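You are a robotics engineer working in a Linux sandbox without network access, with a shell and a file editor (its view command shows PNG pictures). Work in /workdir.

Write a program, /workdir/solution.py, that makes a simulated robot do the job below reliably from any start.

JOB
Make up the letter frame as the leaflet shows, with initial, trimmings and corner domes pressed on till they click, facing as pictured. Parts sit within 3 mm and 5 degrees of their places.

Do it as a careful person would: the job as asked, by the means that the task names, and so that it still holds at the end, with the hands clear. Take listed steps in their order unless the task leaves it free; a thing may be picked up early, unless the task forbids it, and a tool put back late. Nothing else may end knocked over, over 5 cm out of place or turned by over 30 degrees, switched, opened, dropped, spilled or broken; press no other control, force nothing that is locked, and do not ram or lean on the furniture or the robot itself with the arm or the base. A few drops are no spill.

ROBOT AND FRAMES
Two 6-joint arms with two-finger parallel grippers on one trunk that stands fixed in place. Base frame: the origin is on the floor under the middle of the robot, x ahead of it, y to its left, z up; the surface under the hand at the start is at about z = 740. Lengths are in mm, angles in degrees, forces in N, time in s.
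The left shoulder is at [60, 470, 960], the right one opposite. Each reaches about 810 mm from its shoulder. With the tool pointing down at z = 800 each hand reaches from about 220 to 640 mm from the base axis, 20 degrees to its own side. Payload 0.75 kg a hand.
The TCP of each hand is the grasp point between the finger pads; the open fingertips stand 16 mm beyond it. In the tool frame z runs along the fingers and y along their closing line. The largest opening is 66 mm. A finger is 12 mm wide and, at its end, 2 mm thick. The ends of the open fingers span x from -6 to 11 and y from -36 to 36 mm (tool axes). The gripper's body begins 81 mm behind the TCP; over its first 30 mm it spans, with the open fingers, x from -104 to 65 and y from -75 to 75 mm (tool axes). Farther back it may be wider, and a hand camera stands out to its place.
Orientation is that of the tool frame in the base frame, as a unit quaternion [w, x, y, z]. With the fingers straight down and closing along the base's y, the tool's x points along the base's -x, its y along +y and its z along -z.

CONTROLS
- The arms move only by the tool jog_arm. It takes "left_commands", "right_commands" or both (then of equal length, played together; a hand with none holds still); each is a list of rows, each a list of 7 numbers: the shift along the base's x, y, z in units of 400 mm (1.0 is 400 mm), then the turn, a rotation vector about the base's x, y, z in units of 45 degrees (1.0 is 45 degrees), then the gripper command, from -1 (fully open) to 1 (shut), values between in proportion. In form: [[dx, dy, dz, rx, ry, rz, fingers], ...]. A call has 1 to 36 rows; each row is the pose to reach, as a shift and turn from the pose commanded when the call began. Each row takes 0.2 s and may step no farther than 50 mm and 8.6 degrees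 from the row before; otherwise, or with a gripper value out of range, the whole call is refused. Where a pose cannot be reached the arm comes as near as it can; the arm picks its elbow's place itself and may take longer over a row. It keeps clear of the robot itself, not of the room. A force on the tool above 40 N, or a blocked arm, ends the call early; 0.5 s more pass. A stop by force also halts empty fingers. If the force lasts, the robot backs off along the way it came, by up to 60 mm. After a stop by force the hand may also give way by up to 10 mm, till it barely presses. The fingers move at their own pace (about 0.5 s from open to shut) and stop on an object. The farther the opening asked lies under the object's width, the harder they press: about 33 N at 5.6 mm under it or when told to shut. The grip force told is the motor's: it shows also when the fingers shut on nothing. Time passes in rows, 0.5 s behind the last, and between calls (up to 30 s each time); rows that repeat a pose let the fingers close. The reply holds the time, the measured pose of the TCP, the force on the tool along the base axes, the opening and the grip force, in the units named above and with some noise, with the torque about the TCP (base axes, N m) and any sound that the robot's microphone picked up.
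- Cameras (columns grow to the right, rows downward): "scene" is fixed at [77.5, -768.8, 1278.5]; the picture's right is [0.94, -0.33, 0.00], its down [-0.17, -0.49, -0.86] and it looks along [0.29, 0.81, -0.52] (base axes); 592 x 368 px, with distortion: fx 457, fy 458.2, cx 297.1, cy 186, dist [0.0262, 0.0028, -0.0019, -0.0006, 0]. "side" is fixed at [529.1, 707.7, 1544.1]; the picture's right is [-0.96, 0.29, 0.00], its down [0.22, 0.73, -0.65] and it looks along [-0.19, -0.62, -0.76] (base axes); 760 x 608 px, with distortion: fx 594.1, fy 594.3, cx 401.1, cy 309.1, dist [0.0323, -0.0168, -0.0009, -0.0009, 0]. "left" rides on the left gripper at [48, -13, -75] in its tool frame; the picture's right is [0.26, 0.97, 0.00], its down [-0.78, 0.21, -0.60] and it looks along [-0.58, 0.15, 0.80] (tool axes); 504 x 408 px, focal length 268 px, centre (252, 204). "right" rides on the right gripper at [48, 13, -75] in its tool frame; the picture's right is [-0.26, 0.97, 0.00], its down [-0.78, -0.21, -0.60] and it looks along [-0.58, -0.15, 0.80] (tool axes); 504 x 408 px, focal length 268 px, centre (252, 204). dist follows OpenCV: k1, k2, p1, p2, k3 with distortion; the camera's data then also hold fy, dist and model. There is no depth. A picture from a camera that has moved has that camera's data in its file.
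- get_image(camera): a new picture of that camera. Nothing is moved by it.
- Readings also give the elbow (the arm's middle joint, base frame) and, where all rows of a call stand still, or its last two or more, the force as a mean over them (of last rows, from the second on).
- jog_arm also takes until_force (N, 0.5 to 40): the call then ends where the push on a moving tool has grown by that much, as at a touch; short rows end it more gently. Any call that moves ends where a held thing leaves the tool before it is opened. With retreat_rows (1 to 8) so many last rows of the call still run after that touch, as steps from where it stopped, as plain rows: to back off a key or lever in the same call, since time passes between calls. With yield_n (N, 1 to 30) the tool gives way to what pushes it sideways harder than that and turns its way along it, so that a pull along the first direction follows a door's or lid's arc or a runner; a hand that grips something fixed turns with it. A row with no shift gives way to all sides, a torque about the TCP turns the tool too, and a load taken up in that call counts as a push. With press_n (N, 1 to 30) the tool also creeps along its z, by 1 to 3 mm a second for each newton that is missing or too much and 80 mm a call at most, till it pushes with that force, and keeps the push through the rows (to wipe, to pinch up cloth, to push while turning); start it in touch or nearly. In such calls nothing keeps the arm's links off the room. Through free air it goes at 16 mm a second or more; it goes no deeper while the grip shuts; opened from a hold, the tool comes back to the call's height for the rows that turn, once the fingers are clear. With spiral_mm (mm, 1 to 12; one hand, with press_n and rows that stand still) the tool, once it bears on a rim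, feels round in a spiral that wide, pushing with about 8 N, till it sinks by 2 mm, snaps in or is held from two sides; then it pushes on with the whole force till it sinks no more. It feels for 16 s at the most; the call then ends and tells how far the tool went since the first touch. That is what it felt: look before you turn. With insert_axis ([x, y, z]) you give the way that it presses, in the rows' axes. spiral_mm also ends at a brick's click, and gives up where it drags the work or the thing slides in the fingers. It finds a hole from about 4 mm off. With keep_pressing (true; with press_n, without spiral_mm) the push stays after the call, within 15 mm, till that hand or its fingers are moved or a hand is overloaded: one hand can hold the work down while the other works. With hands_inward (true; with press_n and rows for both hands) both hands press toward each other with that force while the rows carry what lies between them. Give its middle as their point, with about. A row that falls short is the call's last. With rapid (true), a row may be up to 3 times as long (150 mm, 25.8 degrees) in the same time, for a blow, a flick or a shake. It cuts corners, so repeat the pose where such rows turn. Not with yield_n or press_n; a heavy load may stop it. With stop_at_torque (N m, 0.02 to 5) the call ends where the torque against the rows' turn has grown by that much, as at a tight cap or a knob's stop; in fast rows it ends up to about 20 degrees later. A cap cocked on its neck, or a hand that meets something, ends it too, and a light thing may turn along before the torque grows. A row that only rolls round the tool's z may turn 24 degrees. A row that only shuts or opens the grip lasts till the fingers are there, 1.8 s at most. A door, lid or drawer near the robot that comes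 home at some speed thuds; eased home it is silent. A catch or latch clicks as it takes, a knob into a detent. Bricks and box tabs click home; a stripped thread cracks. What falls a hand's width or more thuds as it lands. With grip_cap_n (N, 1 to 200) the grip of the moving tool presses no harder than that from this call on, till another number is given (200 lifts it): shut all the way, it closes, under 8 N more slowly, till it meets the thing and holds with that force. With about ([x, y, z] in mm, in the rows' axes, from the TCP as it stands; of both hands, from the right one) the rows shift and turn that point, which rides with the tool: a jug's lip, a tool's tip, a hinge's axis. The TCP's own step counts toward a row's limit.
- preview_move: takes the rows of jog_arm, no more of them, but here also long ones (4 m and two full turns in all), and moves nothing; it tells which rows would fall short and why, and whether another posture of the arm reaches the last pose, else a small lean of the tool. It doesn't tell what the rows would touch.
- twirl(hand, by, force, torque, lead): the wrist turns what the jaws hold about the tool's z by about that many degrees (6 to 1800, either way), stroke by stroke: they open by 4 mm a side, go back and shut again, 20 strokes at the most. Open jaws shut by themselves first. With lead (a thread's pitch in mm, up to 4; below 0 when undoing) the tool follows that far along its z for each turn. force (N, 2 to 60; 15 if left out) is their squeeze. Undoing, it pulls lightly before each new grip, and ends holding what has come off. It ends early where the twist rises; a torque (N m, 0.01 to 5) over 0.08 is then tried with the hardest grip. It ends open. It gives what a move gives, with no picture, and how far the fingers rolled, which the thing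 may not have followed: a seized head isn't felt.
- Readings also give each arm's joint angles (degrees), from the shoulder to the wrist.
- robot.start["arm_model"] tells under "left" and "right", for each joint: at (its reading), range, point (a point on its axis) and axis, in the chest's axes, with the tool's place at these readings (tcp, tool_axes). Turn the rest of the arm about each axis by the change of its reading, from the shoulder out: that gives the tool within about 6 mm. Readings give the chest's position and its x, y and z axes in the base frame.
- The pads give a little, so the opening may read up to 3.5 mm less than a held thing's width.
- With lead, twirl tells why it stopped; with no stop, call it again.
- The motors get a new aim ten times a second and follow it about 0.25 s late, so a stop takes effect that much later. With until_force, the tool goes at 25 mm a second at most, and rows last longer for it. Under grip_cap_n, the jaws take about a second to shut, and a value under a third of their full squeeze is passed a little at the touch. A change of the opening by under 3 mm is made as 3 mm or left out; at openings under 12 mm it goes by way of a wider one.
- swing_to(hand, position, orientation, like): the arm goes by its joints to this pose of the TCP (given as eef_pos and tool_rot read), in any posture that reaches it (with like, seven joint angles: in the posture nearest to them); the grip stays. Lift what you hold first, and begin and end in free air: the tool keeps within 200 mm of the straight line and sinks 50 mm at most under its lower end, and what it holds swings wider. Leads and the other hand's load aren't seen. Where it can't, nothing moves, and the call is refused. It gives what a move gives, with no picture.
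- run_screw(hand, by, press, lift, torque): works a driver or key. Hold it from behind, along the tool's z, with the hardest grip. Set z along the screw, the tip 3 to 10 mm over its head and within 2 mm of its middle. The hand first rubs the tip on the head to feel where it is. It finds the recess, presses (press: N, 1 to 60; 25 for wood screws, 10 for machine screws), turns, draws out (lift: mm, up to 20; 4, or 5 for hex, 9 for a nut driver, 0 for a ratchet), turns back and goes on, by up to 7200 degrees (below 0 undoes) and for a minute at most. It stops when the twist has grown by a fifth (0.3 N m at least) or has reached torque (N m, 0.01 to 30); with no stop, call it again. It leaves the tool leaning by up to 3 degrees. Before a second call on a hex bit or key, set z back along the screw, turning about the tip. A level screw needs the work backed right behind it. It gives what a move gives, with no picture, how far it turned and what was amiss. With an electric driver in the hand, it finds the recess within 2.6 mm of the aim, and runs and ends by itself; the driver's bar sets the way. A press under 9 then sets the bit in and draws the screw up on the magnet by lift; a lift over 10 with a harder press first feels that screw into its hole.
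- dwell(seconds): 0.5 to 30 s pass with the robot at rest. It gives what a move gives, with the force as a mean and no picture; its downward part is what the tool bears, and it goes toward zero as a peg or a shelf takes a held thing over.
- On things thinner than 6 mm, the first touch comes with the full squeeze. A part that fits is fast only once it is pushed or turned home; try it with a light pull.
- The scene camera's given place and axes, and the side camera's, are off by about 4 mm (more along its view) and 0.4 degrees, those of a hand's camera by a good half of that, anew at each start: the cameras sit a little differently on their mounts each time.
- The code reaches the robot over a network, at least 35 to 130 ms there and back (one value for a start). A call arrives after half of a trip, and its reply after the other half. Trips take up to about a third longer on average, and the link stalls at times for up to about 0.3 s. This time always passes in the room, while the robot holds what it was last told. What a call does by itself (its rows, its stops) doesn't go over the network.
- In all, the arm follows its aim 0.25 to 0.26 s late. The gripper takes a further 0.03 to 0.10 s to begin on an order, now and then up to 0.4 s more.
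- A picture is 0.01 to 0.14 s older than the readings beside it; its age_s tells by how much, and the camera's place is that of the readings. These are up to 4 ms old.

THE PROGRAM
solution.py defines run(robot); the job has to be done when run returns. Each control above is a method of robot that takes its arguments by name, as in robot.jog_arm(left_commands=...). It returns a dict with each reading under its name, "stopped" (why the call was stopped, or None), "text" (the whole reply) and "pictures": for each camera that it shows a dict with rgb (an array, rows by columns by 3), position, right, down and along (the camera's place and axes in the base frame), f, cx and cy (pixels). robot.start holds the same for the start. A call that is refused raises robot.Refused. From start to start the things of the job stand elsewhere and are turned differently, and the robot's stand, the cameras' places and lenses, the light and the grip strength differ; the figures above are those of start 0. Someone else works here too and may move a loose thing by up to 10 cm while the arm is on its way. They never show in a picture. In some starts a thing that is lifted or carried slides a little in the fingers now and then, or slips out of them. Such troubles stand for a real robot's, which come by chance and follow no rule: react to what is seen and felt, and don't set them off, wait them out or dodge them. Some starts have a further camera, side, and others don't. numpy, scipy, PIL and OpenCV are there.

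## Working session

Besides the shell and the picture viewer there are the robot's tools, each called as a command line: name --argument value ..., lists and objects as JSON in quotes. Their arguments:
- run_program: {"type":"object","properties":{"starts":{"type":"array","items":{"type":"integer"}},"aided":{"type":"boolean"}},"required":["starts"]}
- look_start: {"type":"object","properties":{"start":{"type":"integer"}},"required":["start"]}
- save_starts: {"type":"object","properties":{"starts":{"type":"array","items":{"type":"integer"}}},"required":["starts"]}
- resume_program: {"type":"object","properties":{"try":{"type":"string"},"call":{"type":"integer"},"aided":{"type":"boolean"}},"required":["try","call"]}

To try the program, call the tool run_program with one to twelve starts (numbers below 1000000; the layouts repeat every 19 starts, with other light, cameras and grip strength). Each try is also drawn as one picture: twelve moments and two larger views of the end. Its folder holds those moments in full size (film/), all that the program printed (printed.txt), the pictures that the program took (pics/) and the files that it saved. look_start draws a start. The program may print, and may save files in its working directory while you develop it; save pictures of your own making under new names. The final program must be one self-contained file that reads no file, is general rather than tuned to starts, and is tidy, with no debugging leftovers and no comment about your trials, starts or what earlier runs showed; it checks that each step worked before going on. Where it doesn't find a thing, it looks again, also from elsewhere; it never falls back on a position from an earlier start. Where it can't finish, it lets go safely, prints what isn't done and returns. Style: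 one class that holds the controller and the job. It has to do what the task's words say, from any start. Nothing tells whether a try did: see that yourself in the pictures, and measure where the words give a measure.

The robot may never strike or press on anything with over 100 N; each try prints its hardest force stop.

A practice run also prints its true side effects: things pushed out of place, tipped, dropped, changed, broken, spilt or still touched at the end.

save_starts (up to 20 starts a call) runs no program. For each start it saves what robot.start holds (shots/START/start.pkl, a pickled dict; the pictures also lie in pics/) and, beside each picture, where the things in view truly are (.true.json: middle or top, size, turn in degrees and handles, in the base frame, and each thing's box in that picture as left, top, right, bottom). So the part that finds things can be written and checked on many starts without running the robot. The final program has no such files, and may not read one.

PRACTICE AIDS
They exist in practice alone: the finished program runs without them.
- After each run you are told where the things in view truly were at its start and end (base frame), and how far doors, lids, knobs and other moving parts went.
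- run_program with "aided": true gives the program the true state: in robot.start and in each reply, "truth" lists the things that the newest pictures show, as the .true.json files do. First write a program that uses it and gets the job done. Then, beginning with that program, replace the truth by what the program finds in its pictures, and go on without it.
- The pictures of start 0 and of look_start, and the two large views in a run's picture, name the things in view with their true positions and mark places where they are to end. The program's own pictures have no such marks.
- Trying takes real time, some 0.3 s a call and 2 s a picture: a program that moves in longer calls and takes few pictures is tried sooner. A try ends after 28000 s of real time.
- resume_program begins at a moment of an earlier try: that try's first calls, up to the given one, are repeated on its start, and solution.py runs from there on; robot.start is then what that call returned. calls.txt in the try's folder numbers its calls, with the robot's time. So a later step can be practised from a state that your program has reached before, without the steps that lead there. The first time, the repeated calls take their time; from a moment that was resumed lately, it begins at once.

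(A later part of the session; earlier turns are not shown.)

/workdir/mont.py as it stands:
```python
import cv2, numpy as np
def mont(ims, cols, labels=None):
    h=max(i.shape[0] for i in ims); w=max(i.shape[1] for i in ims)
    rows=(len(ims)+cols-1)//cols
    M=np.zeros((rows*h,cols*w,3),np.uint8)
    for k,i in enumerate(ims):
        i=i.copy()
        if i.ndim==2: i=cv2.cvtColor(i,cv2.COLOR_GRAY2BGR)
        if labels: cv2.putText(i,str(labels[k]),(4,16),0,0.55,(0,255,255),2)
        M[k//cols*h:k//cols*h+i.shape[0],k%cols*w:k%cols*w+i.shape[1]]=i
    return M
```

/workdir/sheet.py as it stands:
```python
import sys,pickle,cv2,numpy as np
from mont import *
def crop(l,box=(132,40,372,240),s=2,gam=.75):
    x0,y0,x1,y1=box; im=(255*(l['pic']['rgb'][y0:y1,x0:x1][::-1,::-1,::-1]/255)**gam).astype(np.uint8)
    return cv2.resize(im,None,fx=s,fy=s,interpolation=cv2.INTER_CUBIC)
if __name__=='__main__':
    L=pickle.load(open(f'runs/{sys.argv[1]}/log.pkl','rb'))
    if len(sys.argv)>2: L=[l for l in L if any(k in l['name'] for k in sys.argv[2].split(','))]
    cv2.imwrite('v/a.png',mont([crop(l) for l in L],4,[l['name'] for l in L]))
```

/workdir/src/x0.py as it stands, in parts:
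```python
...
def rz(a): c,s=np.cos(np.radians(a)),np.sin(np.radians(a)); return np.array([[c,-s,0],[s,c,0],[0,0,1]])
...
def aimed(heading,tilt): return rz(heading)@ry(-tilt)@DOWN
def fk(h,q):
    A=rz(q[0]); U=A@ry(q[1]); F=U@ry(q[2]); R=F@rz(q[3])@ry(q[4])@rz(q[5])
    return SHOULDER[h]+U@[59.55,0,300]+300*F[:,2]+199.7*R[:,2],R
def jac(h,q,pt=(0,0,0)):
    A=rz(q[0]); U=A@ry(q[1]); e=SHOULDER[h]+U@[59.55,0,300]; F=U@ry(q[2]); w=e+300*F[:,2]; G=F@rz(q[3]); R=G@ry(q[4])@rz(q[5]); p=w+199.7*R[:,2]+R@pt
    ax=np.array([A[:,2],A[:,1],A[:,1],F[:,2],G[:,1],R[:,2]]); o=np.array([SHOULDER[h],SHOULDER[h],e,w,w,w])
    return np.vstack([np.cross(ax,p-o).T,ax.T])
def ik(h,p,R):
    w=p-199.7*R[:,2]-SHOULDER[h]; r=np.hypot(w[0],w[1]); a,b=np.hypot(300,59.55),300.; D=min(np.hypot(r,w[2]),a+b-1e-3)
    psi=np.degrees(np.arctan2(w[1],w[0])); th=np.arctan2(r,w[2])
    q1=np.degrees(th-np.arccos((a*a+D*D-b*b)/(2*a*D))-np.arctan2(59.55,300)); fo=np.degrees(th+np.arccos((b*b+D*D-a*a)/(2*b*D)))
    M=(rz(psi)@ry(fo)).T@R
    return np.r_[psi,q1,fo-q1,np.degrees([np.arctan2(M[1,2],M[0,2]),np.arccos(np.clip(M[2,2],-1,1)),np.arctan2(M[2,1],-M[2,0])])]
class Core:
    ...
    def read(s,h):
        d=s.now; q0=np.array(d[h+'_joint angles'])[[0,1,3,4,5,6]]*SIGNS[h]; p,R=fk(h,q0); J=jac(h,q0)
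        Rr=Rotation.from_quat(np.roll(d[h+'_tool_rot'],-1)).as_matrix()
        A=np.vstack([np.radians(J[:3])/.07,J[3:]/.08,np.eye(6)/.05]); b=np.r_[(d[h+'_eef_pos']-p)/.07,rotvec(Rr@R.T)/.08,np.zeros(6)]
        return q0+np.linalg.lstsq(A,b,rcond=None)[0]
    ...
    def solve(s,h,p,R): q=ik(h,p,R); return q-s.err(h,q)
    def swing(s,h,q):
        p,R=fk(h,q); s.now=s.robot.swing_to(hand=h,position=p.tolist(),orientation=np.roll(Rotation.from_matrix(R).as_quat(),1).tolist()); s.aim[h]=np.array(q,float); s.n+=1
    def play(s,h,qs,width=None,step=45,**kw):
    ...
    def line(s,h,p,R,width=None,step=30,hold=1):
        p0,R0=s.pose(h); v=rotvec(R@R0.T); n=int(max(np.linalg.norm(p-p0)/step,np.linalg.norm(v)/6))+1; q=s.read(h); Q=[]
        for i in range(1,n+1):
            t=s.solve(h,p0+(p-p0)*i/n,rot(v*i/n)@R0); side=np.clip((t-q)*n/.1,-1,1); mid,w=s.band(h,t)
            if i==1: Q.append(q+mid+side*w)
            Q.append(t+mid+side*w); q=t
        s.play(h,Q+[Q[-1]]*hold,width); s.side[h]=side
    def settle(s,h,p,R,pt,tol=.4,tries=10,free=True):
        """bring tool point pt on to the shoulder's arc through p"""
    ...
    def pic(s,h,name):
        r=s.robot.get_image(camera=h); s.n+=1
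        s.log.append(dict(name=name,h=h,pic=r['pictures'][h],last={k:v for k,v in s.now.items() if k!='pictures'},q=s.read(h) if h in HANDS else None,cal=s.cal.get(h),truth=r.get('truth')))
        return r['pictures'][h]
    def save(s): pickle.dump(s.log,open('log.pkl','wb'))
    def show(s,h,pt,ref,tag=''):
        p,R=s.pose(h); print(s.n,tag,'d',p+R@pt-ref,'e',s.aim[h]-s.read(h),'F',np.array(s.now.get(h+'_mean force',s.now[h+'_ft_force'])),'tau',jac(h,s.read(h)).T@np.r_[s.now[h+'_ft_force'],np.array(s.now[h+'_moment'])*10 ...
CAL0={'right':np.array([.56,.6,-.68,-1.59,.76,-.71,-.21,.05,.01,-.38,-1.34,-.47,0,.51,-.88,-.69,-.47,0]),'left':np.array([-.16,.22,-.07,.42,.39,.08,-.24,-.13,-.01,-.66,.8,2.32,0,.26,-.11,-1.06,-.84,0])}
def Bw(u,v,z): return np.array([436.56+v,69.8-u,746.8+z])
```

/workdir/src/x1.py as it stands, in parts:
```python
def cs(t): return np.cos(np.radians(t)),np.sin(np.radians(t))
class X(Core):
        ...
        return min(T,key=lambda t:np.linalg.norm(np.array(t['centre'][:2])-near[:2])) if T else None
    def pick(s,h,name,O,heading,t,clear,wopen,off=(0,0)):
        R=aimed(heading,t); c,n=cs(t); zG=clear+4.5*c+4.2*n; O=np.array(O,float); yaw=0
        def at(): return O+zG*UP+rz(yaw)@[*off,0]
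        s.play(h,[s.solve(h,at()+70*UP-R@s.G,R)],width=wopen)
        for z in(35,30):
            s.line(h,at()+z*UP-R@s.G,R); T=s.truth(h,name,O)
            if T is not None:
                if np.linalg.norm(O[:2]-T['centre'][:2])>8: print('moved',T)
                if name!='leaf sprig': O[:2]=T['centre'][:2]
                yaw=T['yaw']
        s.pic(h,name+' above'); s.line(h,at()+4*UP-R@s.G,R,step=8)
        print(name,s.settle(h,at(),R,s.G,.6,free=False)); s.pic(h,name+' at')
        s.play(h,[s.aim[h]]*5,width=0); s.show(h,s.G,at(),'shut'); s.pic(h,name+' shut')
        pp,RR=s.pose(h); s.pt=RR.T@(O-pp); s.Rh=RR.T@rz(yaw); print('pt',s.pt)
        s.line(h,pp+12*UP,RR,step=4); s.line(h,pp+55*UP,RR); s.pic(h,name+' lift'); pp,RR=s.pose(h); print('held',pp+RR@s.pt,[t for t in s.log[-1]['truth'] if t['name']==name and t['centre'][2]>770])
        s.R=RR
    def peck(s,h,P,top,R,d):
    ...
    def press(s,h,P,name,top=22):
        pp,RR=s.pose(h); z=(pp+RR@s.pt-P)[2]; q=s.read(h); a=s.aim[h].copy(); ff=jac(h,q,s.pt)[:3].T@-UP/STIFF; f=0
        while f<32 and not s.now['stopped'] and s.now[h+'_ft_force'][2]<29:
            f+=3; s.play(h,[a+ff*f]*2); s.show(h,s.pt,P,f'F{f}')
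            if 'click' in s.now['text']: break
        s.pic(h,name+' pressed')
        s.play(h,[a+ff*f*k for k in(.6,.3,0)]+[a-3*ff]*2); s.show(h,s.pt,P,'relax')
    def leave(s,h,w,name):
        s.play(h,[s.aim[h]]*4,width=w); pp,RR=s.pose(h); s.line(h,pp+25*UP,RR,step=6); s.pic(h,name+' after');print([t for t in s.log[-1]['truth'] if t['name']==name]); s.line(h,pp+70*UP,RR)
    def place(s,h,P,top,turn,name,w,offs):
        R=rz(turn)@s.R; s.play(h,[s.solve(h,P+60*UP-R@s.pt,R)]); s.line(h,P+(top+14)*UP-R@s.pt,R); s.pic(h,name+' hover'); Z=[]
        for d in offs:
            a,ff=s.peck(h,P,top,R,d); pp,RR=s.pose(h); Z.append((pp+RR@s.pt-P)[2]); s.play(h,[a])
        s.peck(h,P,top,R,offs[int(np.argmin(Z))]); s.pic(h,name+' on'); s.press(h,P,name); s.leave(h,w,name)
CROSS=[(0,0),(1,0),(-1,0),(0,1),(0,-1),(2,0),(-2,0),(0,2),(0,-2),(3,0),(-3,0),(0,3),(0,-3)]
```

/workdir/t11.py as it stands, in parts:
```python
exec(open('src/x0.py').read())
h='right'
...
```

```bash
cd /workdir; sed -e 's/ tau \[[^]]*\]//' runs/011_start0/printed.txt | cut -c1-190 | head -92; python sheet.py 011_start0 "shut,hover, on,pressed,after"
```

```text
white bead (3, array([-0.38, -0.2 ,  0.  ]), np.float64(-0.08))
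14 shut d [0.22 0.33 0.17] e [-0.01 -1.13 -0.03  0.03 -0.09  0.02] F [ 0.71  0.77 -0.16] w 16.9 tilt 17.8
pt [ 6.61 -0.28 19.3 ]
held [ 415.57 -178.1   800.15] []
28 off (0, 0) it 4 | [ 0.08 -0.12  7.37] Fz 5.1 | [-1.13 -0.09  3.58] Fz 3.9
37 off (1, 0) it 4 | [ 2.51 -0.43  9.27] Fz 8.8 | [ 2.61 -0.37  9.28] Fz 9.4
47 off (-1, 0) it 5 | [-0.32  0.16  7.68] Fz 5.8 | [-1.32 -0.06  3.39] Fz 2.7
52 off (0, 1) it 0 | [1.79 1.12 9.07] Fz 8.0 | [1.71 1.06 9.07] Fz 7.3
61 off (0, -1) it 4 | [ 1.55 -0.95  9.15] Fz 5.2 | [ 1.53 -0.95  9.16] Fz 6.4
70 off (2, 0) it 4 | [3.87 0.29 9.16] Fz 7.3 | [3.95 0.35 9.15] Fz 9.3
76 off (-2, 0) it 1 | [-1.85 -0.1   7.56] Fz 3.7 | [-1.63 -0.22  7.37] Fz 7.2
86 off (0, 2) it 5 | [1.2  1.46 8.86] Fz 8.8 | [1.3  1.51 8.86] Fz 10.7
92 off (0, -2) it 1 | [ 1.25 -2.04  8.75] Fz 6.3 | [ 1.38 -2.07  8.75] Fz 10.1
107 off (3, 0) it 10 | [ 4.43 -0.19  8.67] Fz 4.6 | [ 4.55 -0.24  8.66] Fz 7.6
122 off (-3, 0) it 10 | [-2.1  -0.58  7.67] Fz 3.6 | [-2.02 -0.26  7.25] Fz 5.7
128 off (0, 3) it 1 | [0.93 3.12 8.94] Fz 7.1 | [1.2  3.19 8.86] Fz 7.9
133 off (0, -3) it 0 | [ 1.36 -3.17  8.56] Fz 5.5 | [ 1.32 -3.18  8.57] Fz 7.4
148 off (-1, 0) it 10 | [-1.02  0.03  5.99] Fz 1.7 | [-1.33 -0.1   2.88] Fz 3.6
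151 F3 d [-0.51 -1.13  2.58] e [ 0.05  0.02  0.16 -0.06  0.2  -0.05] F [-0.8  0.2  7.9] w 16.9 tilt 17.1
152 F6 d [-0.48 -1.22  2.58] e [ 0.03  0.42  0.1   0.02  0.48 -0.03] F [-2.4 -1.  10.3] w 16.9 tilt 17.2
153 F9 d [-0.54 -1.16  2.59] e [ 0.05  0.72  0.31 -0.08  0.52 -0.04] F [-0.6 -0.3 10.7] w 16.9 tilt 17.2
154 F12 d [-0.54 -1.25  2.59] e [ 0.06  1.04  0.44 -0.08  0.59 -0.04] F [-0.5 -1.  11.5] w 16.9 tilt 17.1
155 F15 d [-0.52 -1.23  2.47] e [ 0.06  1.31  0.66 -0.09  0.64 -0.04] F [ 1.7  2.7 13.6] w 16.9 tilt 17.1
156 F18 d [-0.5  -1.22  2.37] e [ 0.05  1.62  0.8  -0.06  0.74 -0.02] F [ 7.  11.7 17.3] w 16.9 tilt 17.1
157 F21 d [-0.56 -1.28  2.29] e [ 0.    1.95  0.9   0.09  0.87 -0.05] F [ 6.3  9.1 19.4] w 16.9 tilt 17.1
158 F24 d [-0.6  -1.31  2.17] e [ 0.05  2.33  0.89 -0.09  1.12  0.06] F [ 9.2 14.4 20.1] w 16.9 tilt 17.2
159 F27 d [-0.72 -1.53  1.48] e [ 0.05  2.65  0.89 -0.09  1.35  0.06] F [ 8.4 15.1 21.5] w 17.0 tilt 17.2
   >> heard: snap
160 F30 d [-0.71 -1.68  0.37] e [ 0.06  2.93  0.87 -0.1   1.69  0.06] F [10.3 14.4 19.9] w 16.9 tilt 17.2
161 F33 d [-0.85 -1.89  0.29] e [ 0.06  3.09  1.38 -0.1   1.34 -0.05] F [ 2.4  1.5 19.9] w 16.9 tilt 17.0
163 relax d [-0.84 -1.76  0.4 ] e [ 0.03 -0.91  0.08  0.03 -0.19 -0.15] F [3.5 3.8 2.7] w 16.9 tilt 16.8
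[]
small rose (2, array([ 0.39, -0.02,  0.  ]), np.float64(0.09))
178 shut d [-0.72 -0.13 -0.48] e [ 0.24 -0.15  0.06 -0.37  0.02  0.37] F [ 0.06 -1.18  4.22] w 21.1 tilt 17.6
pt [ 5.47  0.22 18.98]
held [ 357.95 -169.18  801.09] [{'name': 'small rose', 'centre': [358.0, -169.0, 809.0], 'size': [23.0, 23.0, 19.0], 'yaw': -67.0, 'tilt': 0, 'foot_top_z': [800.0, 819.0]}]
189 off (0, 0) it 1 | [0.23 0.2  6.05] Fz 2.8 | [0.03 0.09 4.06] Fz 3.0
196 off (1, 0) it 2 | [1.97 0.72 8.94] Fz 3.7 | [1.74 0.46 8.26] Fz 5.5
206 off (-1, 0) it 5 | [-0.22 -0.84  8.04] Fz 4.4 | [ 0.26 -0.28  7.54] Fz 5.5
214 off (0, 1) it 3 | [-0.23 -0.18  7.96] Fz 2.7 | [-0.3   0.22  5.86] Fz 2.3
224 off (0, -1) it 5 | [ 0.96 -0.74 10.25] Fz 2.4 | [-0.38  0.14  6.26] Fz 3.4
239 off (2, 0) it 10 | [3.19 0.15 9.45] Fz 8.0 | [3.49 0.17 9.45] Fz 9.7
245 off (-2, 0) it 1 | [-1.26 -0.37  8.44] Fz 5.7 | [-0.79 -0.17  7.85] Fz 7.2
253 off (0, 2) it 3 | [1.53 1.89 8.87] Fz 5.4 | [1.38 0.79 7.57] Fz 5.1
265 off (0, -2) it 7 | [ 2.01 -2.29  9.05] Fz 7.2 | [ 3.02 -2.41  8.75] Fz 11.6
280 off (3, 0) it 10 | [4.79 0.44 8.94] Fz 6.0 | [4.97 0.43 8.93] Fz 7.9
290 off (-3, 0) it 5 | [-1.75  0.06  9.13] Fz 5.2 | [-1.44 -0.01  9.13] Fz 7.5
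301 off (0, 3) it 6 | [1.91 2.61 8.95] Fz 6.3 | [2.15 2.52 8.94] Fz 5.1
308 off (0, -3) it 2 | [ 0.92 -2.74  9.04] Fz 5.2 | [ 1.03 -2.68  9.02] Fz 6.2
315 off (0, 0) it 2 | [ 0.95 -0.48  9.06] Fz 1.6 | [ 0.19 -0.16  7.54] Fz 5.2
318 F3 d [0.3  0.34 7.26] e [-0.    0.41 -0.34  0.21  0.51 -0.23] F [-3.4 -2.6  5. ] w 21.2 tilt 17.6
319 F6 d [-0.24 -0.08  5.05] e [-0.01  0.55 -0.29  0.15  0.72 -0.22] F [2.7 1.9 3.5] w 21.1 tilt 17.5
320 F9 d [-0.36 -0.47  3.55] e [ 0.01  0.78 -0.26  0.13  0.98 -0.23] F [2.9 4.  4.8] w 21.1 tilt 17.5
321 F12 d [-0.32 -0.37  2.77] e [-0.04  1.05 -0.21  0.33  1.29 -0.41] F [5.3 7.7 8. ] w 21.1 tilt 17.5
322 F15 d [-0.42 -0.37  2.57] e [-0.05  1.35 -0.07  0.32  1.39 -0.41] F [3.7 5.3 8.7] w 21.1 tilt 17.5
   >> heard: snap
323 F18 d [-0.51 -0.4   2.09] e [-0.07  1.61  0.08  0.38  1.51 -0.43] F [8.4 9.9 9.6] w 21.1 tilt 17.5
324 F21 d [-0.41 -0.3   1.98] e [-0.07  1.89  0.27  0.37  1.61 -0.43] F [ 4.1  6.1 11.9] w 21.1 tilt 17.5
325 F24 d [-0.43 -0.3   1.88] e [-0.06  2.19  0.42  0.29  1.71 -0.31] F [ 3.1  5.2 12.3] w 21.1 tilt 17.5
326 F27 d [-0.3  -0.3   1.79] e [-0.07  2.47  0.62  0.37  1.78 -0.4 ] F [ 9.2 12.6 16. ] w 21.1 tilt 17.5
327 F30 d [-0.34 -0.31  1.69] e [-0.05  2.79  0.72  0.28  1.92 -0.31] F [13.3 14.9 17.3] w 21.1 tilt 17.5
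328 F33 d [-0.44 -0.41  1.59] e [-0.05  3.1   0.85  0.27  2.01 -0.31] F [12.9 15.4 19.4] w 21.1 tilt 17.5
330 relax d [-0.54 -0.34  1.78] e [-0.06 -0.71 -0.72  0.36  0.64 -0.31] F [-1.7 -1.9 -4.1] w 21.1 tilt 17.4
[{'name': 'small rose', 'centre': [445.0, 19.0, 757.0], 'size': [23.0, 23.0, 19.0], 'yaw': -12.0, 'tilt': 0, 'foot_top_z': [748.0, 767.0]}, {'name': 'small rose', 'centre': [456.0, -356.0, 7
corner dome (3, array([0.19, 0.1 , 0.  ]), np.float64(-0.41))
346 shut d [-0.3  -0.21  0.33] e [ 0.04 -0.81  0.01 -0.18 -0.18  0.33] F [ 0.6   0.34 -0.04] w 14.8 tilt 9.6
pt [ 5.    0.29 19.42]
held [ 404.6  -292.03  799.26] [{'name': 'corner dome', 'centre': [404.0, -291.0, 805.0], 'size': [16.0, 16.0, 13.0], 'yaw': -97.0, 'tilt': 0, 'foot_top_z': [799.0, 812.0]}]
358 off (0, 0) it 2 | [ 1.35  0.49 19.91] Fz 6.7 | [ 1.25  0.27 19.62] Fz 8.2
368 off (1, 0) it 5 | [ 1.47 -0.11 19.71] Fz 5.3 | [ 0.55  0.05 16.83] Fz 2.2
375 off (-1, 0) it 2 | [-0.05  0.07 19.82] Fz 3.7 | [ 0.24  0.03 19.52] Fz 4.0
388 off (0, 1) it 8 | [ 1.94  1.34 21.01] Fz 5.1 | [ 1.73  1.06 20.61] Fz 9.9
393 off (0, -1) it 0 | [ 0.42 -0.61 19.94] Fz 3.8 | [ 0.07  0.02 18.21] Fz 3.4
407 off (2, 0) it 9 | [ 3.45 -0.28 21.11] Fz 10.1 | [ 3.78 -0.32 20.8 ] Fz 9.4
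422 off (-2, 0) it 10 | [-0.65  0.44 20.4 ] Fz 6.2 | [-0.83  0.44 19.3 ] Fz 8.1
428 off (0, 2) it 1 | [ 1.71  2.42 21.12] Fz 8.4 | [ 1.71  2.42 21.12] Fz 9.9
443 off (0, -2) it 10 | [-0.32 -1.21 19.52] Fz 3.7 | [ 0.17 -0.21 18.43] Fz 5.8
451 off (3, 0) it 3 | [ 4.12  0.03 21.2 ] Fz 7.5 | [ 4.11  0.03 21.1 ] Fz 9.4
463 off (-3, 0) it 7 | [-1.83  0.37 19.62] Fz 5.8 | [-1.32  0.4  19.22] Fz 6.6
471 off (0, 3) it 3 | [ 1.75  3.28 20.93] Fz 7.8 | [ 1.91  3.26 20.82] Fz 10.8
479 off (0, -3) it 3 | [ 0.96 -3.18 20.81] Fz 7.1 | [ 0.96 -3.18 20.71] Fz 10.7
489 off (1, 0) it 5 | [ 2.51  0.11 20.71] Fz 6.6 | [ 2.51  0.11 20.71] Fz 9.4
492 F3 d [ 1.47  2.13 20.6 ] e [ 0.04  0.9  -0.49  0.08  0.32  0.12] F [-0.4 -0.1 12.5] w 14.8 tilt 9.7
493 F6 d [ 1.48  2.12 20.6 ] e [ 0.05  1.16 -0.37  0.07  0.38  0.31] F [-1.2 -1.6 12. ] w 14.8 tilt 9.7
494 F9 d [ 1.54  2.2  20.43] e [ 0.04  1.38 -0.18  0.08  0.39 -0.08] F [-2.2 -3.9 14.2] w 14.8 tilt 9.7
495 F12 d [ 1.55  2.21 20.02] e [ 0.04  1.57 -0.    0.08  0.41 -0.08] F [-1.6 -3.3 12.7] w 14.8 tilt 9.6
496 F15 d [ 1.71  2.4  19.63] e [-0.02  1.75  0.2   0.29  0.46 -0.18] F [-0.9 -2.2 15.2] w 14.8 tilt 9.7
497 F18 d [ 1.97  2.24 19.39] e [0.08 2.   0.31 0.07 0.56 0.1 ] F [ 2.5  3.  16.4] w 14.8 tilt 9.6
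498 F21 d [ 1.95  2.63 17.81] e [0.06 2.07 0.45 0.08 0.84 0.12] F [ 4.3  4.5 15.8] w 14.9 tilt 9.7
499 F24 d [ 0.43  0.58 12.54] e [ 0.07  1.83  0.44 -0.01  0.9   0.12] F [ 1.3  3.1 18. ] w 14.8 tilt 9.1
500 F27 d [ 0.34  0.59 12.52] e [ 0.06  2.09  0.58 -0.02  0.93  0.11] F [ 2.6  2.7 18. ] w 14.8 tilt 9.1
501 F30 d [ 0.23  0.46 12.34] e [ 0.06  2.33  0.72 -0.02  0.92  0.11] F [ 3.9  4.7 17.7] w 14.8 tilt 9.0
```

View /workdir/v/a.png

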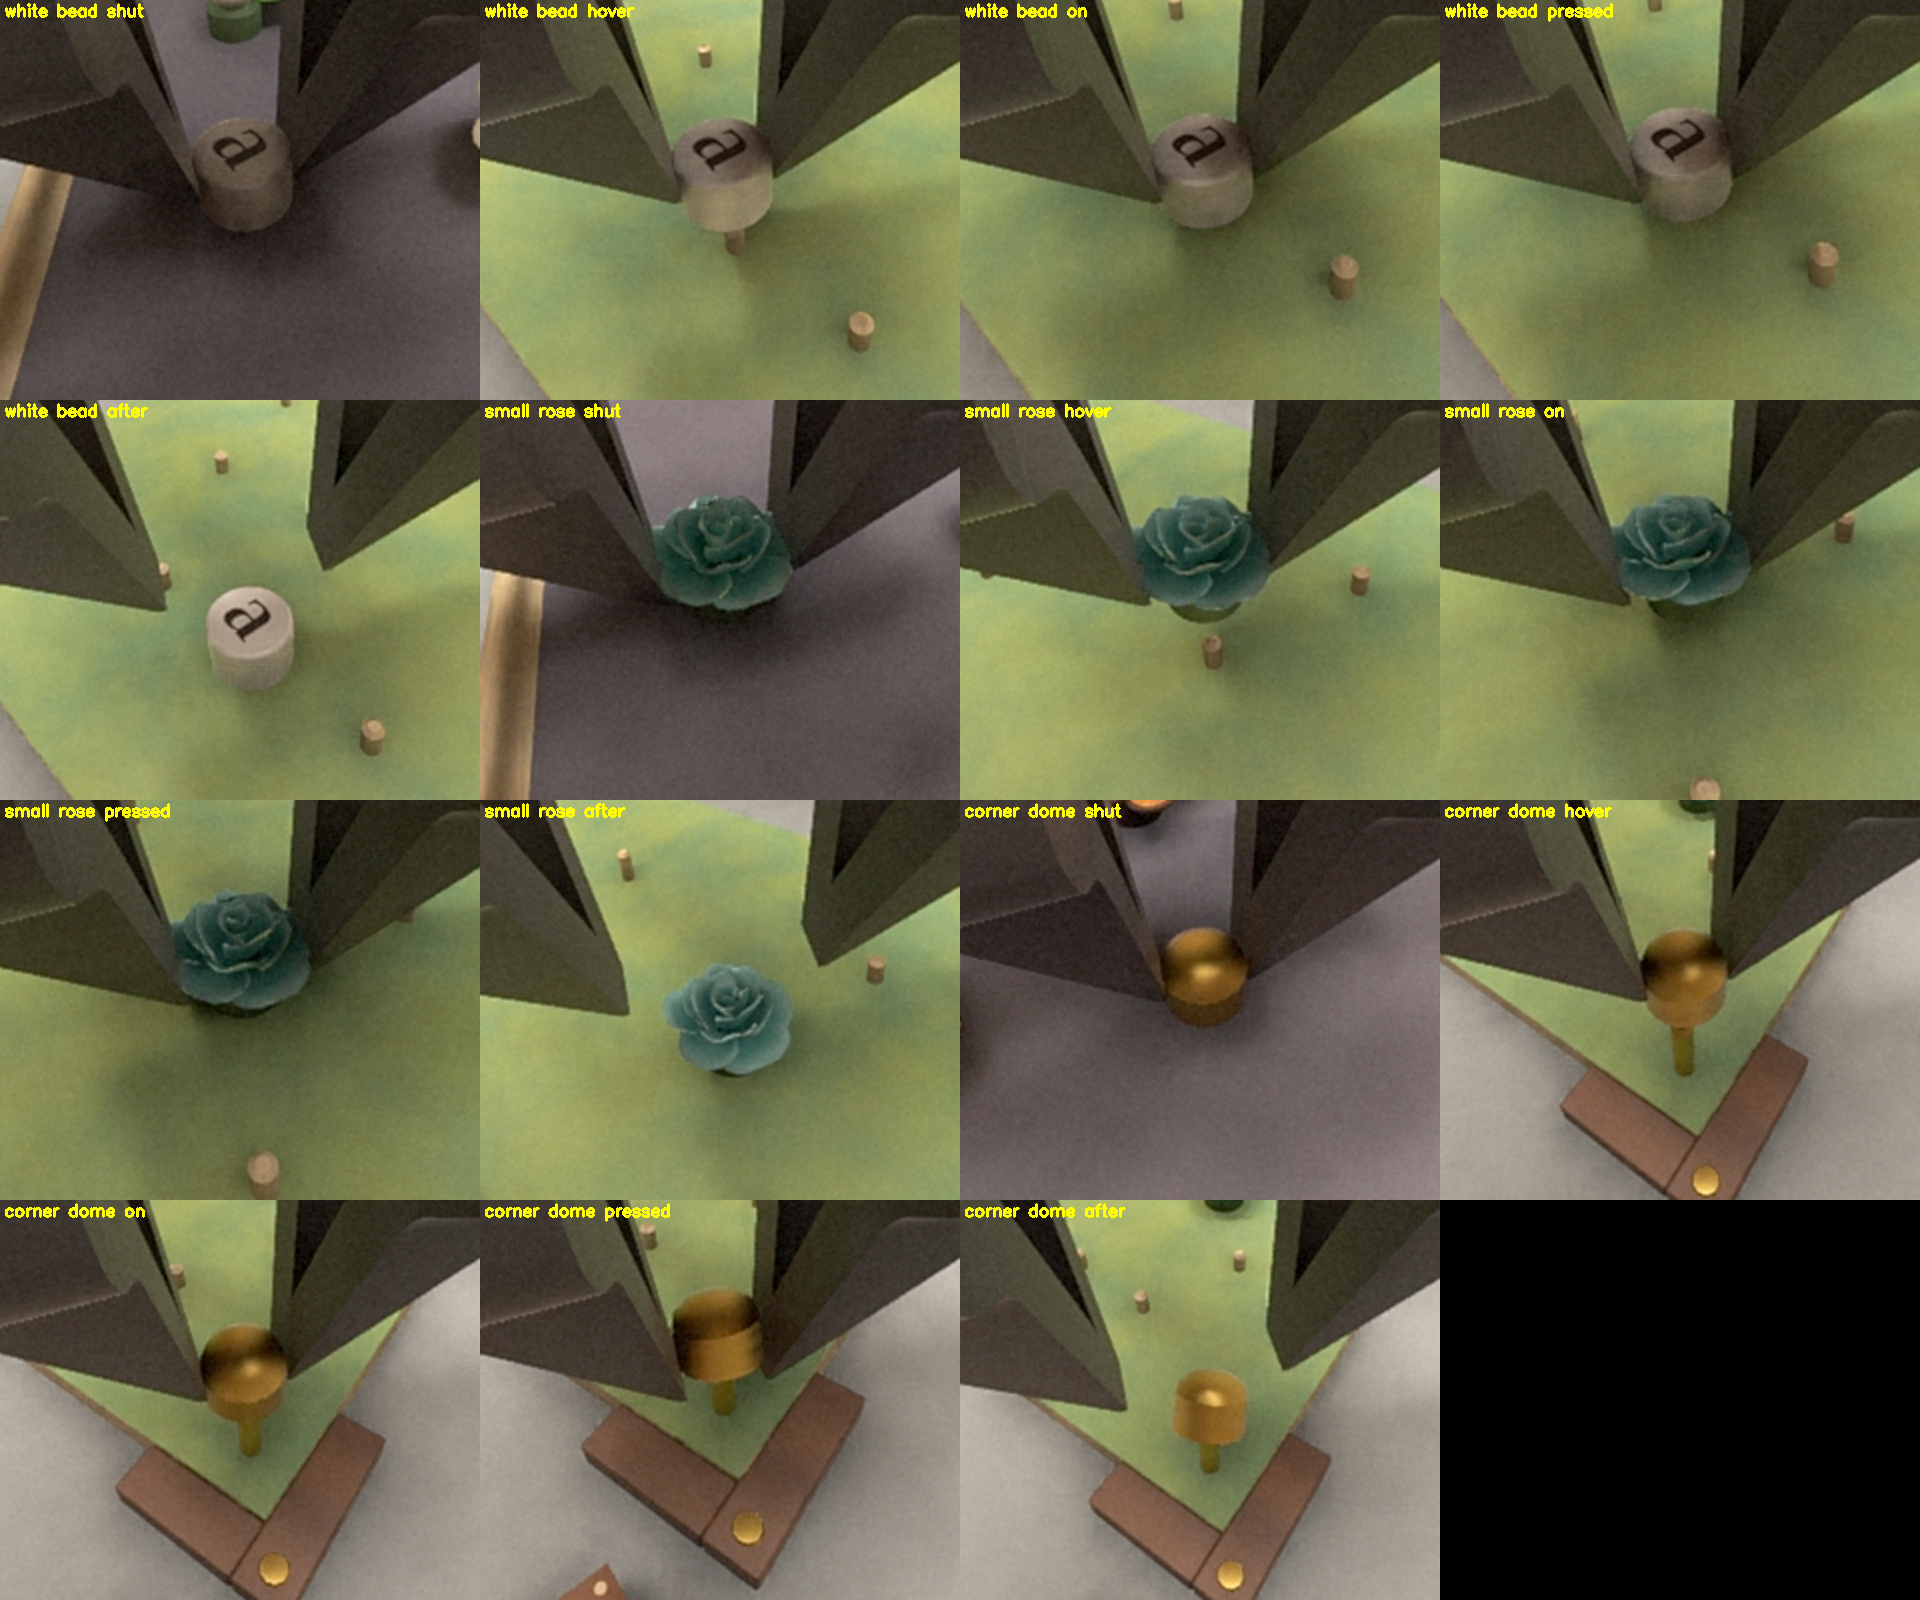

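```bash
cd /workdir; python - <<'E'
s=open('src/x1.py').read()
s=s.replace("if 'click' in s.now['text']","if 'snap' in s.now['text']")
s=s.replace("f+=3;","f+=5;").replace("f<32 and","f<top and").replace("top=22","top=45")
s=s.replace("print([t for t in s.log[-1]['truth'] if t['name']==name])","s.tr(name,pp)")
s=s.replace("""print('held',pp+RR@s.pt,[t for t in s.log[-1]['truth'] if t['name']==name and t['centre'][2]>770])""","print('held',pp+RR@s.pt,end=' '); s.tr(name,pp)")
s=s.replace("    def pick(s","""    def tr(s,name,p):
        T=[t for t in s.log[-1]['truth'] if t['name']==name]
        if T: t=min(T,key=lambda t:np.linalg.norm(np.array(t['centre'])-p)); print('truth',t['centre'],t['yaw'],t['tilt'],t['foot_top_z'])
        else: print()
    def probe(s,h,name,O,heading,t,clear,wopen,off=0):
        R=aimed(heading,t); c,n=cs(t); at=np.array(O)+(clear+4.5*c+4.2*n)*UP+rz(heading)@[off,0,0]
        s.play(h,[s.solve(h,at+50*UP-R@s.G,R)],width=wopen); s.line(h,at+30*UP-R@s.G,R); s.line(h,at+4*UP-R@s.G,R,step=8); s.settle(h,at,R,s.G,.6,free=False)
        s.play(h,[s.aim[h]]*6,width=0); s.show(h,s.G,at,f'probe {name} {heading} {t} {off}'); s.pic(h,f'{name} probe {heading} {t} {off}'); s.tr(name,at)
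        s.play(h,[s.aim[h]]*4,width=wopen); s.line(h,at+35*UP-R@s.G,R,step=8)
    def pick(s""")
s=s.replace("s.play(h,[s.aim[h]]*5,width=0); s.show(h,s.G,at(),'shut')","s.play(h,[s.aim[h]]*7,width=0,grip_cap_n=cap); s.show(h,s.G,at(),'shut')").replace("off=(0,0)):","off=(0,0),cap=200,yaw=0):").replace("O=np.array(O,float); yaw=0","O=np.array(O,float)").replace("yaw=T['yaw']","pass")
s=s.replace("""        s.peck(h,P,top,R,offs[int(np.argmin(Z))]); s.pic(h,name+' on'); s.press(h,P,name);""","""        s.peck(h,P,top,R,offs[int(np.argmin(Z))] if Z else (0,0)); s.pic(h,name+' on'); s.press(h,P,name,force);""").replace("name,w,offs):","name,w,offs=(),force=45):")
s=s.replace("R=rz(turn)@s.R;","R=rz(turn)@s.Rh.T;")
open('src/x1.py','w').write(s)
s=open('src/x0.py').read()
s=s.replace(""",'tau',jac(h,s.read(h)).T@np.r_[s.now[h+'_ft_force'],np.array(s.now[h+'_moment'])*1000]/1000""","")
open('src/x0.py','w').write(s)
E
cat > src/e9.py <<'E'
def run(robot):
    b=X(robot); b.cal=CAL0; h='left'
    b.swing('left',ik('left',np.array([300,300,900.]),aimed(-30,0))); b.swing('right',ik('right',np.array([330,-300,900.]),aimed(0,0)))
    try:
        b.pick(h,'mount card',(265,158,748.8),86-180,12,-1,66,cap=12,yaw=-4) if 0 else None
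        b.pick(h,'mount card',(265,158,748.8),86,10,-1,66,cap=12,yaw=-4); b.place(h,Bw(0,18,0),11,-90,'mount card',66,force=10)
        b.play(h,[ik('left',np.array([300,300,900.]),aimed(-30,0))],grip_cap_n=200)
        b.pick(h,'dotted initial',(283,-49,738.8),-18,25,2,56,off=(-11,0),yaw=-108); b.place(h,Bw(0,18,4),7,-90,'dotted initial',50)
        b.play(h,[ik('left',np.array([300,300,900.]),aimed(-30,0))])
        h='right'
        b.pick(h,'large rose',(411,-234,742.8),-7,10,2,48,yaw=-97); b.place(h,Bw(67,43,0),7,-45,'large rose',44) if 0 else None
        b.line(h,np.array([411,-234,743.3])-b.R@b.pt,b.R,step=10); b.leave(h,48,'large rose')
        S=(475.5,-184,742.8); F=(462,-298.5,742.8)
        b.probe(h,'leaf sprig',S,-47,20,2,40,-2); b.probe(h,'leaf sprig',S,-47,0,2,44,0); b.probe(h,'leaf sprig',S,133,15,2,50,0)
        b.probe(h,'butterfly',F,53,10,2,46); b.probe(h,'butterfly',F,-37,10,2,60)
        b.play(h,[ik('right',np.array([330,-300,900.]),aimed(0,0))]); h='left'
        b.pick(h,'long moulding',(425,238,738.8),1,15,2,44,yaw=1); b.place(h,Bw(0,-79,0),19,-90,'long moulding',36,force=15)
    finally: b.save()
E
sed -i '/if 0 else None$/{/mount card/d}' src/e9.py
cat src/x0.py src/x1.py src/e9.py > solution.py; python - <<'E'
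exec(open('/workdir/src/x0.py').read())
for h,p,hd,t in[('left',(265,158,755),86,10),('left',(454,70,755),0,10),('left',(283,-38,745),-18,25),('left',(454,81,760),0,25),('right',(475,-184,750),-47,20),('right',(475,-184,750),133,15),('left',(425,238,745),1,15),('left',(357,70,760),-90,15)]:
    R=aimed(hd,t); p=np.array(p)-R@[4,0,12]; q=ik(h,p,R); print(q,np.linalg.norm(fk(h,q)[0]-p))
E
```

```text
[ -59.54   30.11  108.61    7.39   49.78 -150.74] 1.1718571004216928e-13
[-47.92  51.43  65.59   8.89  56.56 -52.41] 1.2789769243681803e-13
[-73.64  47.59  79.24  30.92  42.76 -76.7 ] 9.947598300641403e-14
[-51.61  44.91  81.22  29.85  41.73 -72.03] 1.2710574864626038e-13
[ 42.4   45.66  80.44 -24.31  56.18 103.47] 1.2710574864626038e-13
[  28.95   47.65   75.17   16.53   61.92 -112.48] 1.3923737144427707e-13
[-36.56  31.02 110.82  19.91  27.59 -54.4 ] 1.7053025658242404e-13
[-49.61  37.72  92.91 -15.5   38.87  51.6 ] 3.4135644425146874e-13
```

run_program --starts '[0]' --aided true

```text
start 0: the program ran to its end; ended at 240 s after 201 calls; force stops 0; side effects: none; picture: runs/012_start0/film.png
truly, at the start (base frame, mm): long moulding middle [425.0, 238.0, 746.0], turned 1.0 degrees; short moulding middle [295.0, 308.0, 746.0], turned 7.0 degrees; long moulding middle [326.0, 381.0, 746.0], turned 168.0 degrees; short moulding middle [455.0, 456.0, 746.0], turned -8.0 degrees; mount card middle [265.0, 158.0, 752.0], turned -4.0 degrees; dotted initial middle [283.0, -49.0, 746.0], turned -108.0 degrees; corner dome middle [298.0, -162.0, 751.0], turned -97.0 degrees; corner dome middle [277.0, -335.0, 751.0], turned -97.0 degrees; corner dome middle [351.0, -227.0, 751.0], turned -97.0 degrees; corner dome middle [404.0, -292.0,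 751.0], turned -97.0 degrees; large rose middle [411.0, -234.0, 755.0], turned -97.0 degrees; large rose middle [284.0, -277.0, 755.0], turned -27.0 degrees; small rose middle [358.0, -169.0, 753.0], turned -67.0 degrees; small rose middle [456.0, -356.0, 753.0], turned 43.0 degrees; medium rose middle [337.0, -342.0, 754.0], turned -87.0 degrees; leaf sprig middle [484.0, -191.0, 753.0], turned -47.0 degrees
truly, at the end (base frame, mm): long moulding middle [358.0, 71.0, 754.0], turned -90.0 degrees; short moulding middle [295.0, 308.0, 746.0], turned 7.0 degrees; long moulding middle [326.0, 381.0, 746.0], turned 168.0 degrees; short moulding middle [455.0, 456.0, 746.0], turned -8.0 degrees; mount card middle [455.0, 71.0, 750.0], turned -90.0 degrees; dotted initial middle [455.0, 70.0, 759.0], turned -90.0 degrees; corner dome middle [298.0, -162.0, 751.0], turned -97.0 degrees; corner dome middle [277.0, -335.0, 751.0], turned -97.0 degrees; corner dome middle [351.0, -227.0, 751.0], turned -97.0 degrees; corner dome middle [404.0, -292.0, 751.0], turned -97.0 degrees; large rose middle [413.0, -231.0, 755.0], turned -97.0 degrees; large rose middle [284.0, -277.0, 755.0], turned -27.0 degrees; small rose middle [358.0, -169.0, 753.0], turned -67.0 degrees; small rose middle [456.0, -356.0, 753.0], turned 43.0 degrees; medium rose middle [337.0, -342.0, 754.0], turned -87.0 degrees; leaf sprig middle [488.0, -193.0, 753.0], turned -47.0 degrees
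2.42  1.04 -1.14  0.81  0.15] F [ 5.  -6.9 21.4] w 25.9 tilt 24.6
86 F35 d [-1.41  1.22  0.69] e [ 0.11  2.61  1.23 -1.02  1.08  0.47] F [  9.9 -10.4  19.3] w 25.9 tilt 24.3
87 F40 d [-1.28  1.17  0.41] e [ 0.09  3.05  1.42 -1.15  1.27  0.66] F [ 11.  -11.4  22.3] w 25.8 tilt 24.3
88 F45 d [-1.27  1.22  0.22] e [ 0.06  3.51  1.61 -1.18  1.42  0.78] F [ 10.1 -10.4  24.1] w 25.8 tilt 24.3
90 relax d [-1.49  1.05  1.36] e [ 0.08 -0.94 -0.18  0.27  0.05 -0.11] F [ 0.7 -1.6  1.2] w 25.8 tilt 24.1
truth [455.0, 70.0, 759.0] -90.0 0 [753.0, 765.0]
large rose (1, array([ 0.09, -0.38,  0.  ]), np.float64(-0.68))
105 shut d [1.43 0.88 0.78] e [-0.06 -0.25 -0.43  0.33  0.04 -0.61] F [-3.1  -2.68  2.11] w 26.3 tilt 10.1
pt [ 6.68 -1.04 19.59]
held [ 410.68 -234.79  797.69] truth [411.0, -233.0, 810.0] -97.0 1 [799.0, 821.0]
truth [413.0, -231.0, 755.0] -97.0 0 [744.0, 765.0]
120 probe leaf sprig -47 20 -2 d [2.12 0.81 0.3 ] e [-0.21 -0.43 -0.18 -0.13 -0.28  0.02] F [-5.67 -4.75  2.35] w 13.7 tilt 19.9
truth [486.0, -191.0, 753.0] -49.0 0 [744.0, 762.0]
130 probe leaf sprig -47 0 0 d [-0.57  0.05 -0.27] e [ 0.11 -2.64  0.   -0.16 -0.08  0.13] F [ 3.99  2.26 -0.5 ] w 13.7 tilt 0.3
truth [487.0, -196.0, 753.0] -48.0 14 [739.0, 766.0]
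139 probe leaf sprig 133 15 0 d [1.21 0.86 0.01] e [ 0.11 -0.38 -0.66  0.13  0.12  0.22] F [-5.73 -3.36  1.8 ] w 13.6 tilt 14.8
truth [488.0, -194.0, 753.0] -47.0 5 [742.0, 763.0]
150 probe butterfly 53 10 0 d [1.43 0.21 1.03] e [-0.05 -2.37 -0.25 -0.06  0.02 -0.  ] F [ 1.95  1.02 -1.14] w 25.0 tilt 10.0

162 probe butterfly -37 10 0 d [0.35 0.2  0.38] e [ 0.01 -0.28  0.31 -0.2  -0.34  0.29] F [-1.35  0.05  4.3 ] w 37.6 tilt 9.8

long moulding (1, array([ 0.4, -0.3,  0. ]), np.float64(-0.22))
176 shut d [-0.23  0.59 -0.07] e [ 0.2  -0.37 -0.42 -0.2  -0.07  0.15] F [-4.91  3.52  1.86] w 20.8 tilt 14.8
pt [ 5.66 -0.62 19.18]
held [424.07 237.36 792.6 ] truth [425.0, 238.0, 800.0] 1.0 0 [794.0, 806.0]
190 off (0, 0) it 4 | [-0.17 -0.4  19.09] Fz 2.5 | [-1.62 -0.94 16.1 ] Fz 1.7
193 F5 d [-1.22  0.49 14.61] e [ 0.12 -0.2   0.01 -0.07  0.21 -0.1 ] F [-1.2 -1.4  2.4] w 20.8 tilt 14.0
194 F10 d [-1.9   0.46 13.19] e [ 0.08  0.04  0.18  0.36  0.34 -0.5 ] F [ 2.2 -5.   4.3] w 20.8 tilt 14.1
195 F15 d [-1.91  0.57 12.9 ] e [ 0.08  0.42  0.37  0.42  0.43 -0.5 ] F [ 3.7 -4.6  6.2] w 20.8 tilt 14.1
197 relax d [-1.93  0.49 12.8 ] e [ 0.18 -1.06 -0.35 -0.13  0.25 -0.24] F [ 1.9 -2.5 -1.3] w 20.8 tilt 14.0
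truth [358.0, 71.0, 754.0] -90.0 0 [748.0, 760.0]
```

```bash
cd /workdir; cut -c1-180 runs/012_start0/printed.txt | head -40; python sheet.py 012_start0 "shut,hover,probe,after"
```

```text
mount card (2, array([-0.13, -0.24,  0.  ]), np.float64(-0.15))
13 shut d [-0.45 -0.05  0.18] e [-0.19 -1.21 -0.15  0.13  0.06 -0.07] F [ 0.49 -0.39 -0.17] w 57.6 tilt 10.1
pt [ 4.68 -0.47 16.28]
held [264.05 158.65 802.92] truth [265.0, 158.0, 806.0] -4.0 0 [804.0, 809.0]
33 off (0, 0) it 10 | [ 1.32 -1.02 14.14] Fz 1.8 | [ 0.1  -0.61 11.15] Fz 2.3
36 F5 d [-0.61 -0.05  9.35] e [-0.03  0.05 -0.15  0.03  0.15 -0.12] F [ 4.  -3.6  5.2] w 57.6 tilt 9.7
37 F10 d [-1.13  1.03  5.14] e [-0.1   0.31 -0.4   0.04  0.86 -0.23] F [ 5.7 -5.   3. ] w 57.8 tilt 9.6
39 relax d [-1.14  0.97  5.66] e [-0.05 -1.04 -0.57  0.07  0.24 -0.07] F [-6.5  5.4 -1.5] w 57.6 tilt 9.6
truth [455.0, 71.0, 750.0] -90.0 0 [748.0, 752.0]
dotted initial (4, array([0.02, 0.3 , 0.  ]), np.float64(-0.44))
57 shut d [-0.07 -1.43  0.92] e [-0.14 -1.65 -0.06  0.08 -0.14 -0.19] F [-0.19  1.46 -0.07] w 26.2 tilt 24.9
pt [ 8.02 -9.62 19.81]
held [282.18 -49.9  794.52] truth [283.0, -51.0, 803.0] -107.0 0 [796.0, 809.0]
77 off (0, 0) it 10 | [-0.57  1.43  6.72] Fz 1.5 | [-1.38  1.    4.59] Fz 3.9
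80 F5 d [-0.32  1.64  4.36] e [-0.02  0.15  0.1   0.01  0.08 -0.17] F [ 0.4 -0.6  6.4] w 26.0 tilt 24.3
81 F10 d [-0.32  1.47  4.06] e [ 0.04  0.57  0.32 -0.32  0.21 -0.16] F [ 3.6 -4.1 11.8] w 25.9 tilt 24.4
82 F15 d [-0.22  1.48  3.87] e [ 0.04  1.03  0.47 -0.56  0.42 -0.08] F [ 4.6 -6.6 14.7] w 25.9 tilt 24.5
83 F20 d [-0.21  1.48  3.67] e [ 0.05  1.5   0.61 -0.77  0.62 -0.04] F [ 3.3 -4.3 17.4] w 25.9 tilt 24.5
84 F25 d [-0.18  1.49  3.67] e [ 0.07  1.96  0.82 -0.98  0.71  0.06] F [ 4.6 -4.5 18.5] w 25.9 tilt 24.6
85 F30 d [-0.17  1.48  3.58] e [ 0.07  2.42  1.04 -1.14  0.81  0.15] F [ 5.  -6.9 21.4] w 25.9 tilt 24.6
86 F35 d [-1.41  1.22  0.69] e [ 0.11  2.61  1.23 -1.02  1.08  0.47] F [  9.9 -10.4  19.3] w 25.9 tilt 24.3
87 F40 d [-1.28  1.17  0.41] e [ 0.09  3.05  1.42 -1.15  1.27  0.66] F [ 11.  -11.4  22.3] w 25.8 tilt 24.3
88 F45 d [-1.27  1.22  0.22] e [ 0.06  3.51  1.61 -1.18  1.42  0.78] F [ 10.1 -10.4  24.1] w 25.8 tilt 24.3
90 relax d [-1.49  1.05  1.36] e [ 0.08 -0.94 -0.18  0.27  0.05 -0.11] F [ 0.7 -1.6  1.2] w 25.8 tilt 24.1
truth [455.0, 70.0, 759.0] -90.0 0 [753.0, 765.0]
large rose (1, array([ 0.09, -0.38,  0.  ]), np.float64(-0.68))
105 shut d [1.43 0.88 0.78] e [-0.06 -0.25 -0.43  0.33  0.04 -0.61] F [-3.1  -2.68  2.11] w 26.3 tilt 10.1
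pt [ 6.68 -1.04 19.59]
held [ 410.68 -234.79  797.69] truth [411.0, -233.0, 810.0] -97.0 1 [799.0, 821.0]
truth [413.0, -231.0, 755.0] -97.0 0 [744.0, 765.0]
120 probe leaf sprig -47 20 -2 d [2.12 0.81 0.3 ] e [-0.21 -0.43 -0.18 -0.13 -0.28  0.02] F [-5.67 -4.75  2.35] w 13.7 tilt 19.9
truth [486.0, -191.0, 753.0] -49.0 0 [744.0, 762.0]
130 probe leaf sprig -47 0 0 d [-0.57  0.05 -0.27] e [ 0.11 -2.64  0.   -0.16 -0.08  0.13] F [ 3.99  2.26 -0.5 ] w 13.7 tilt 0.3
truth [487.0, -196.0, 753.0] -48.0 14 [739.0, 766.0]
139 probe leaf sprig 133 15 0 d [1.21 0.86 0.01] e [ 0.11 -0.38 -0.66  0.13  0.12  0.22] F [-5.73 -3.36  1.8 ] w 13.6 tilt 14.8
truth [488.0, -194.0, 753.0] -47.0 5 [742.0, 763.0]
150 probe butterfly 53 10 0 d [1.43 0.21 1.03] e [-0.05 -2.37 -0.25 -0.06  0.02 -0.  ] F [ 1.95  1.02 -1.14] w 25.0 tilt 10.0

162 probe butterfly -37 10 0 d [0.35 0.2  0.38] e [ 0.01 -0.28  0.31 -0.2  -0.34  0.29] F [-1.35  0.05  4.3 ] w 37.6 tilt 9.8
```

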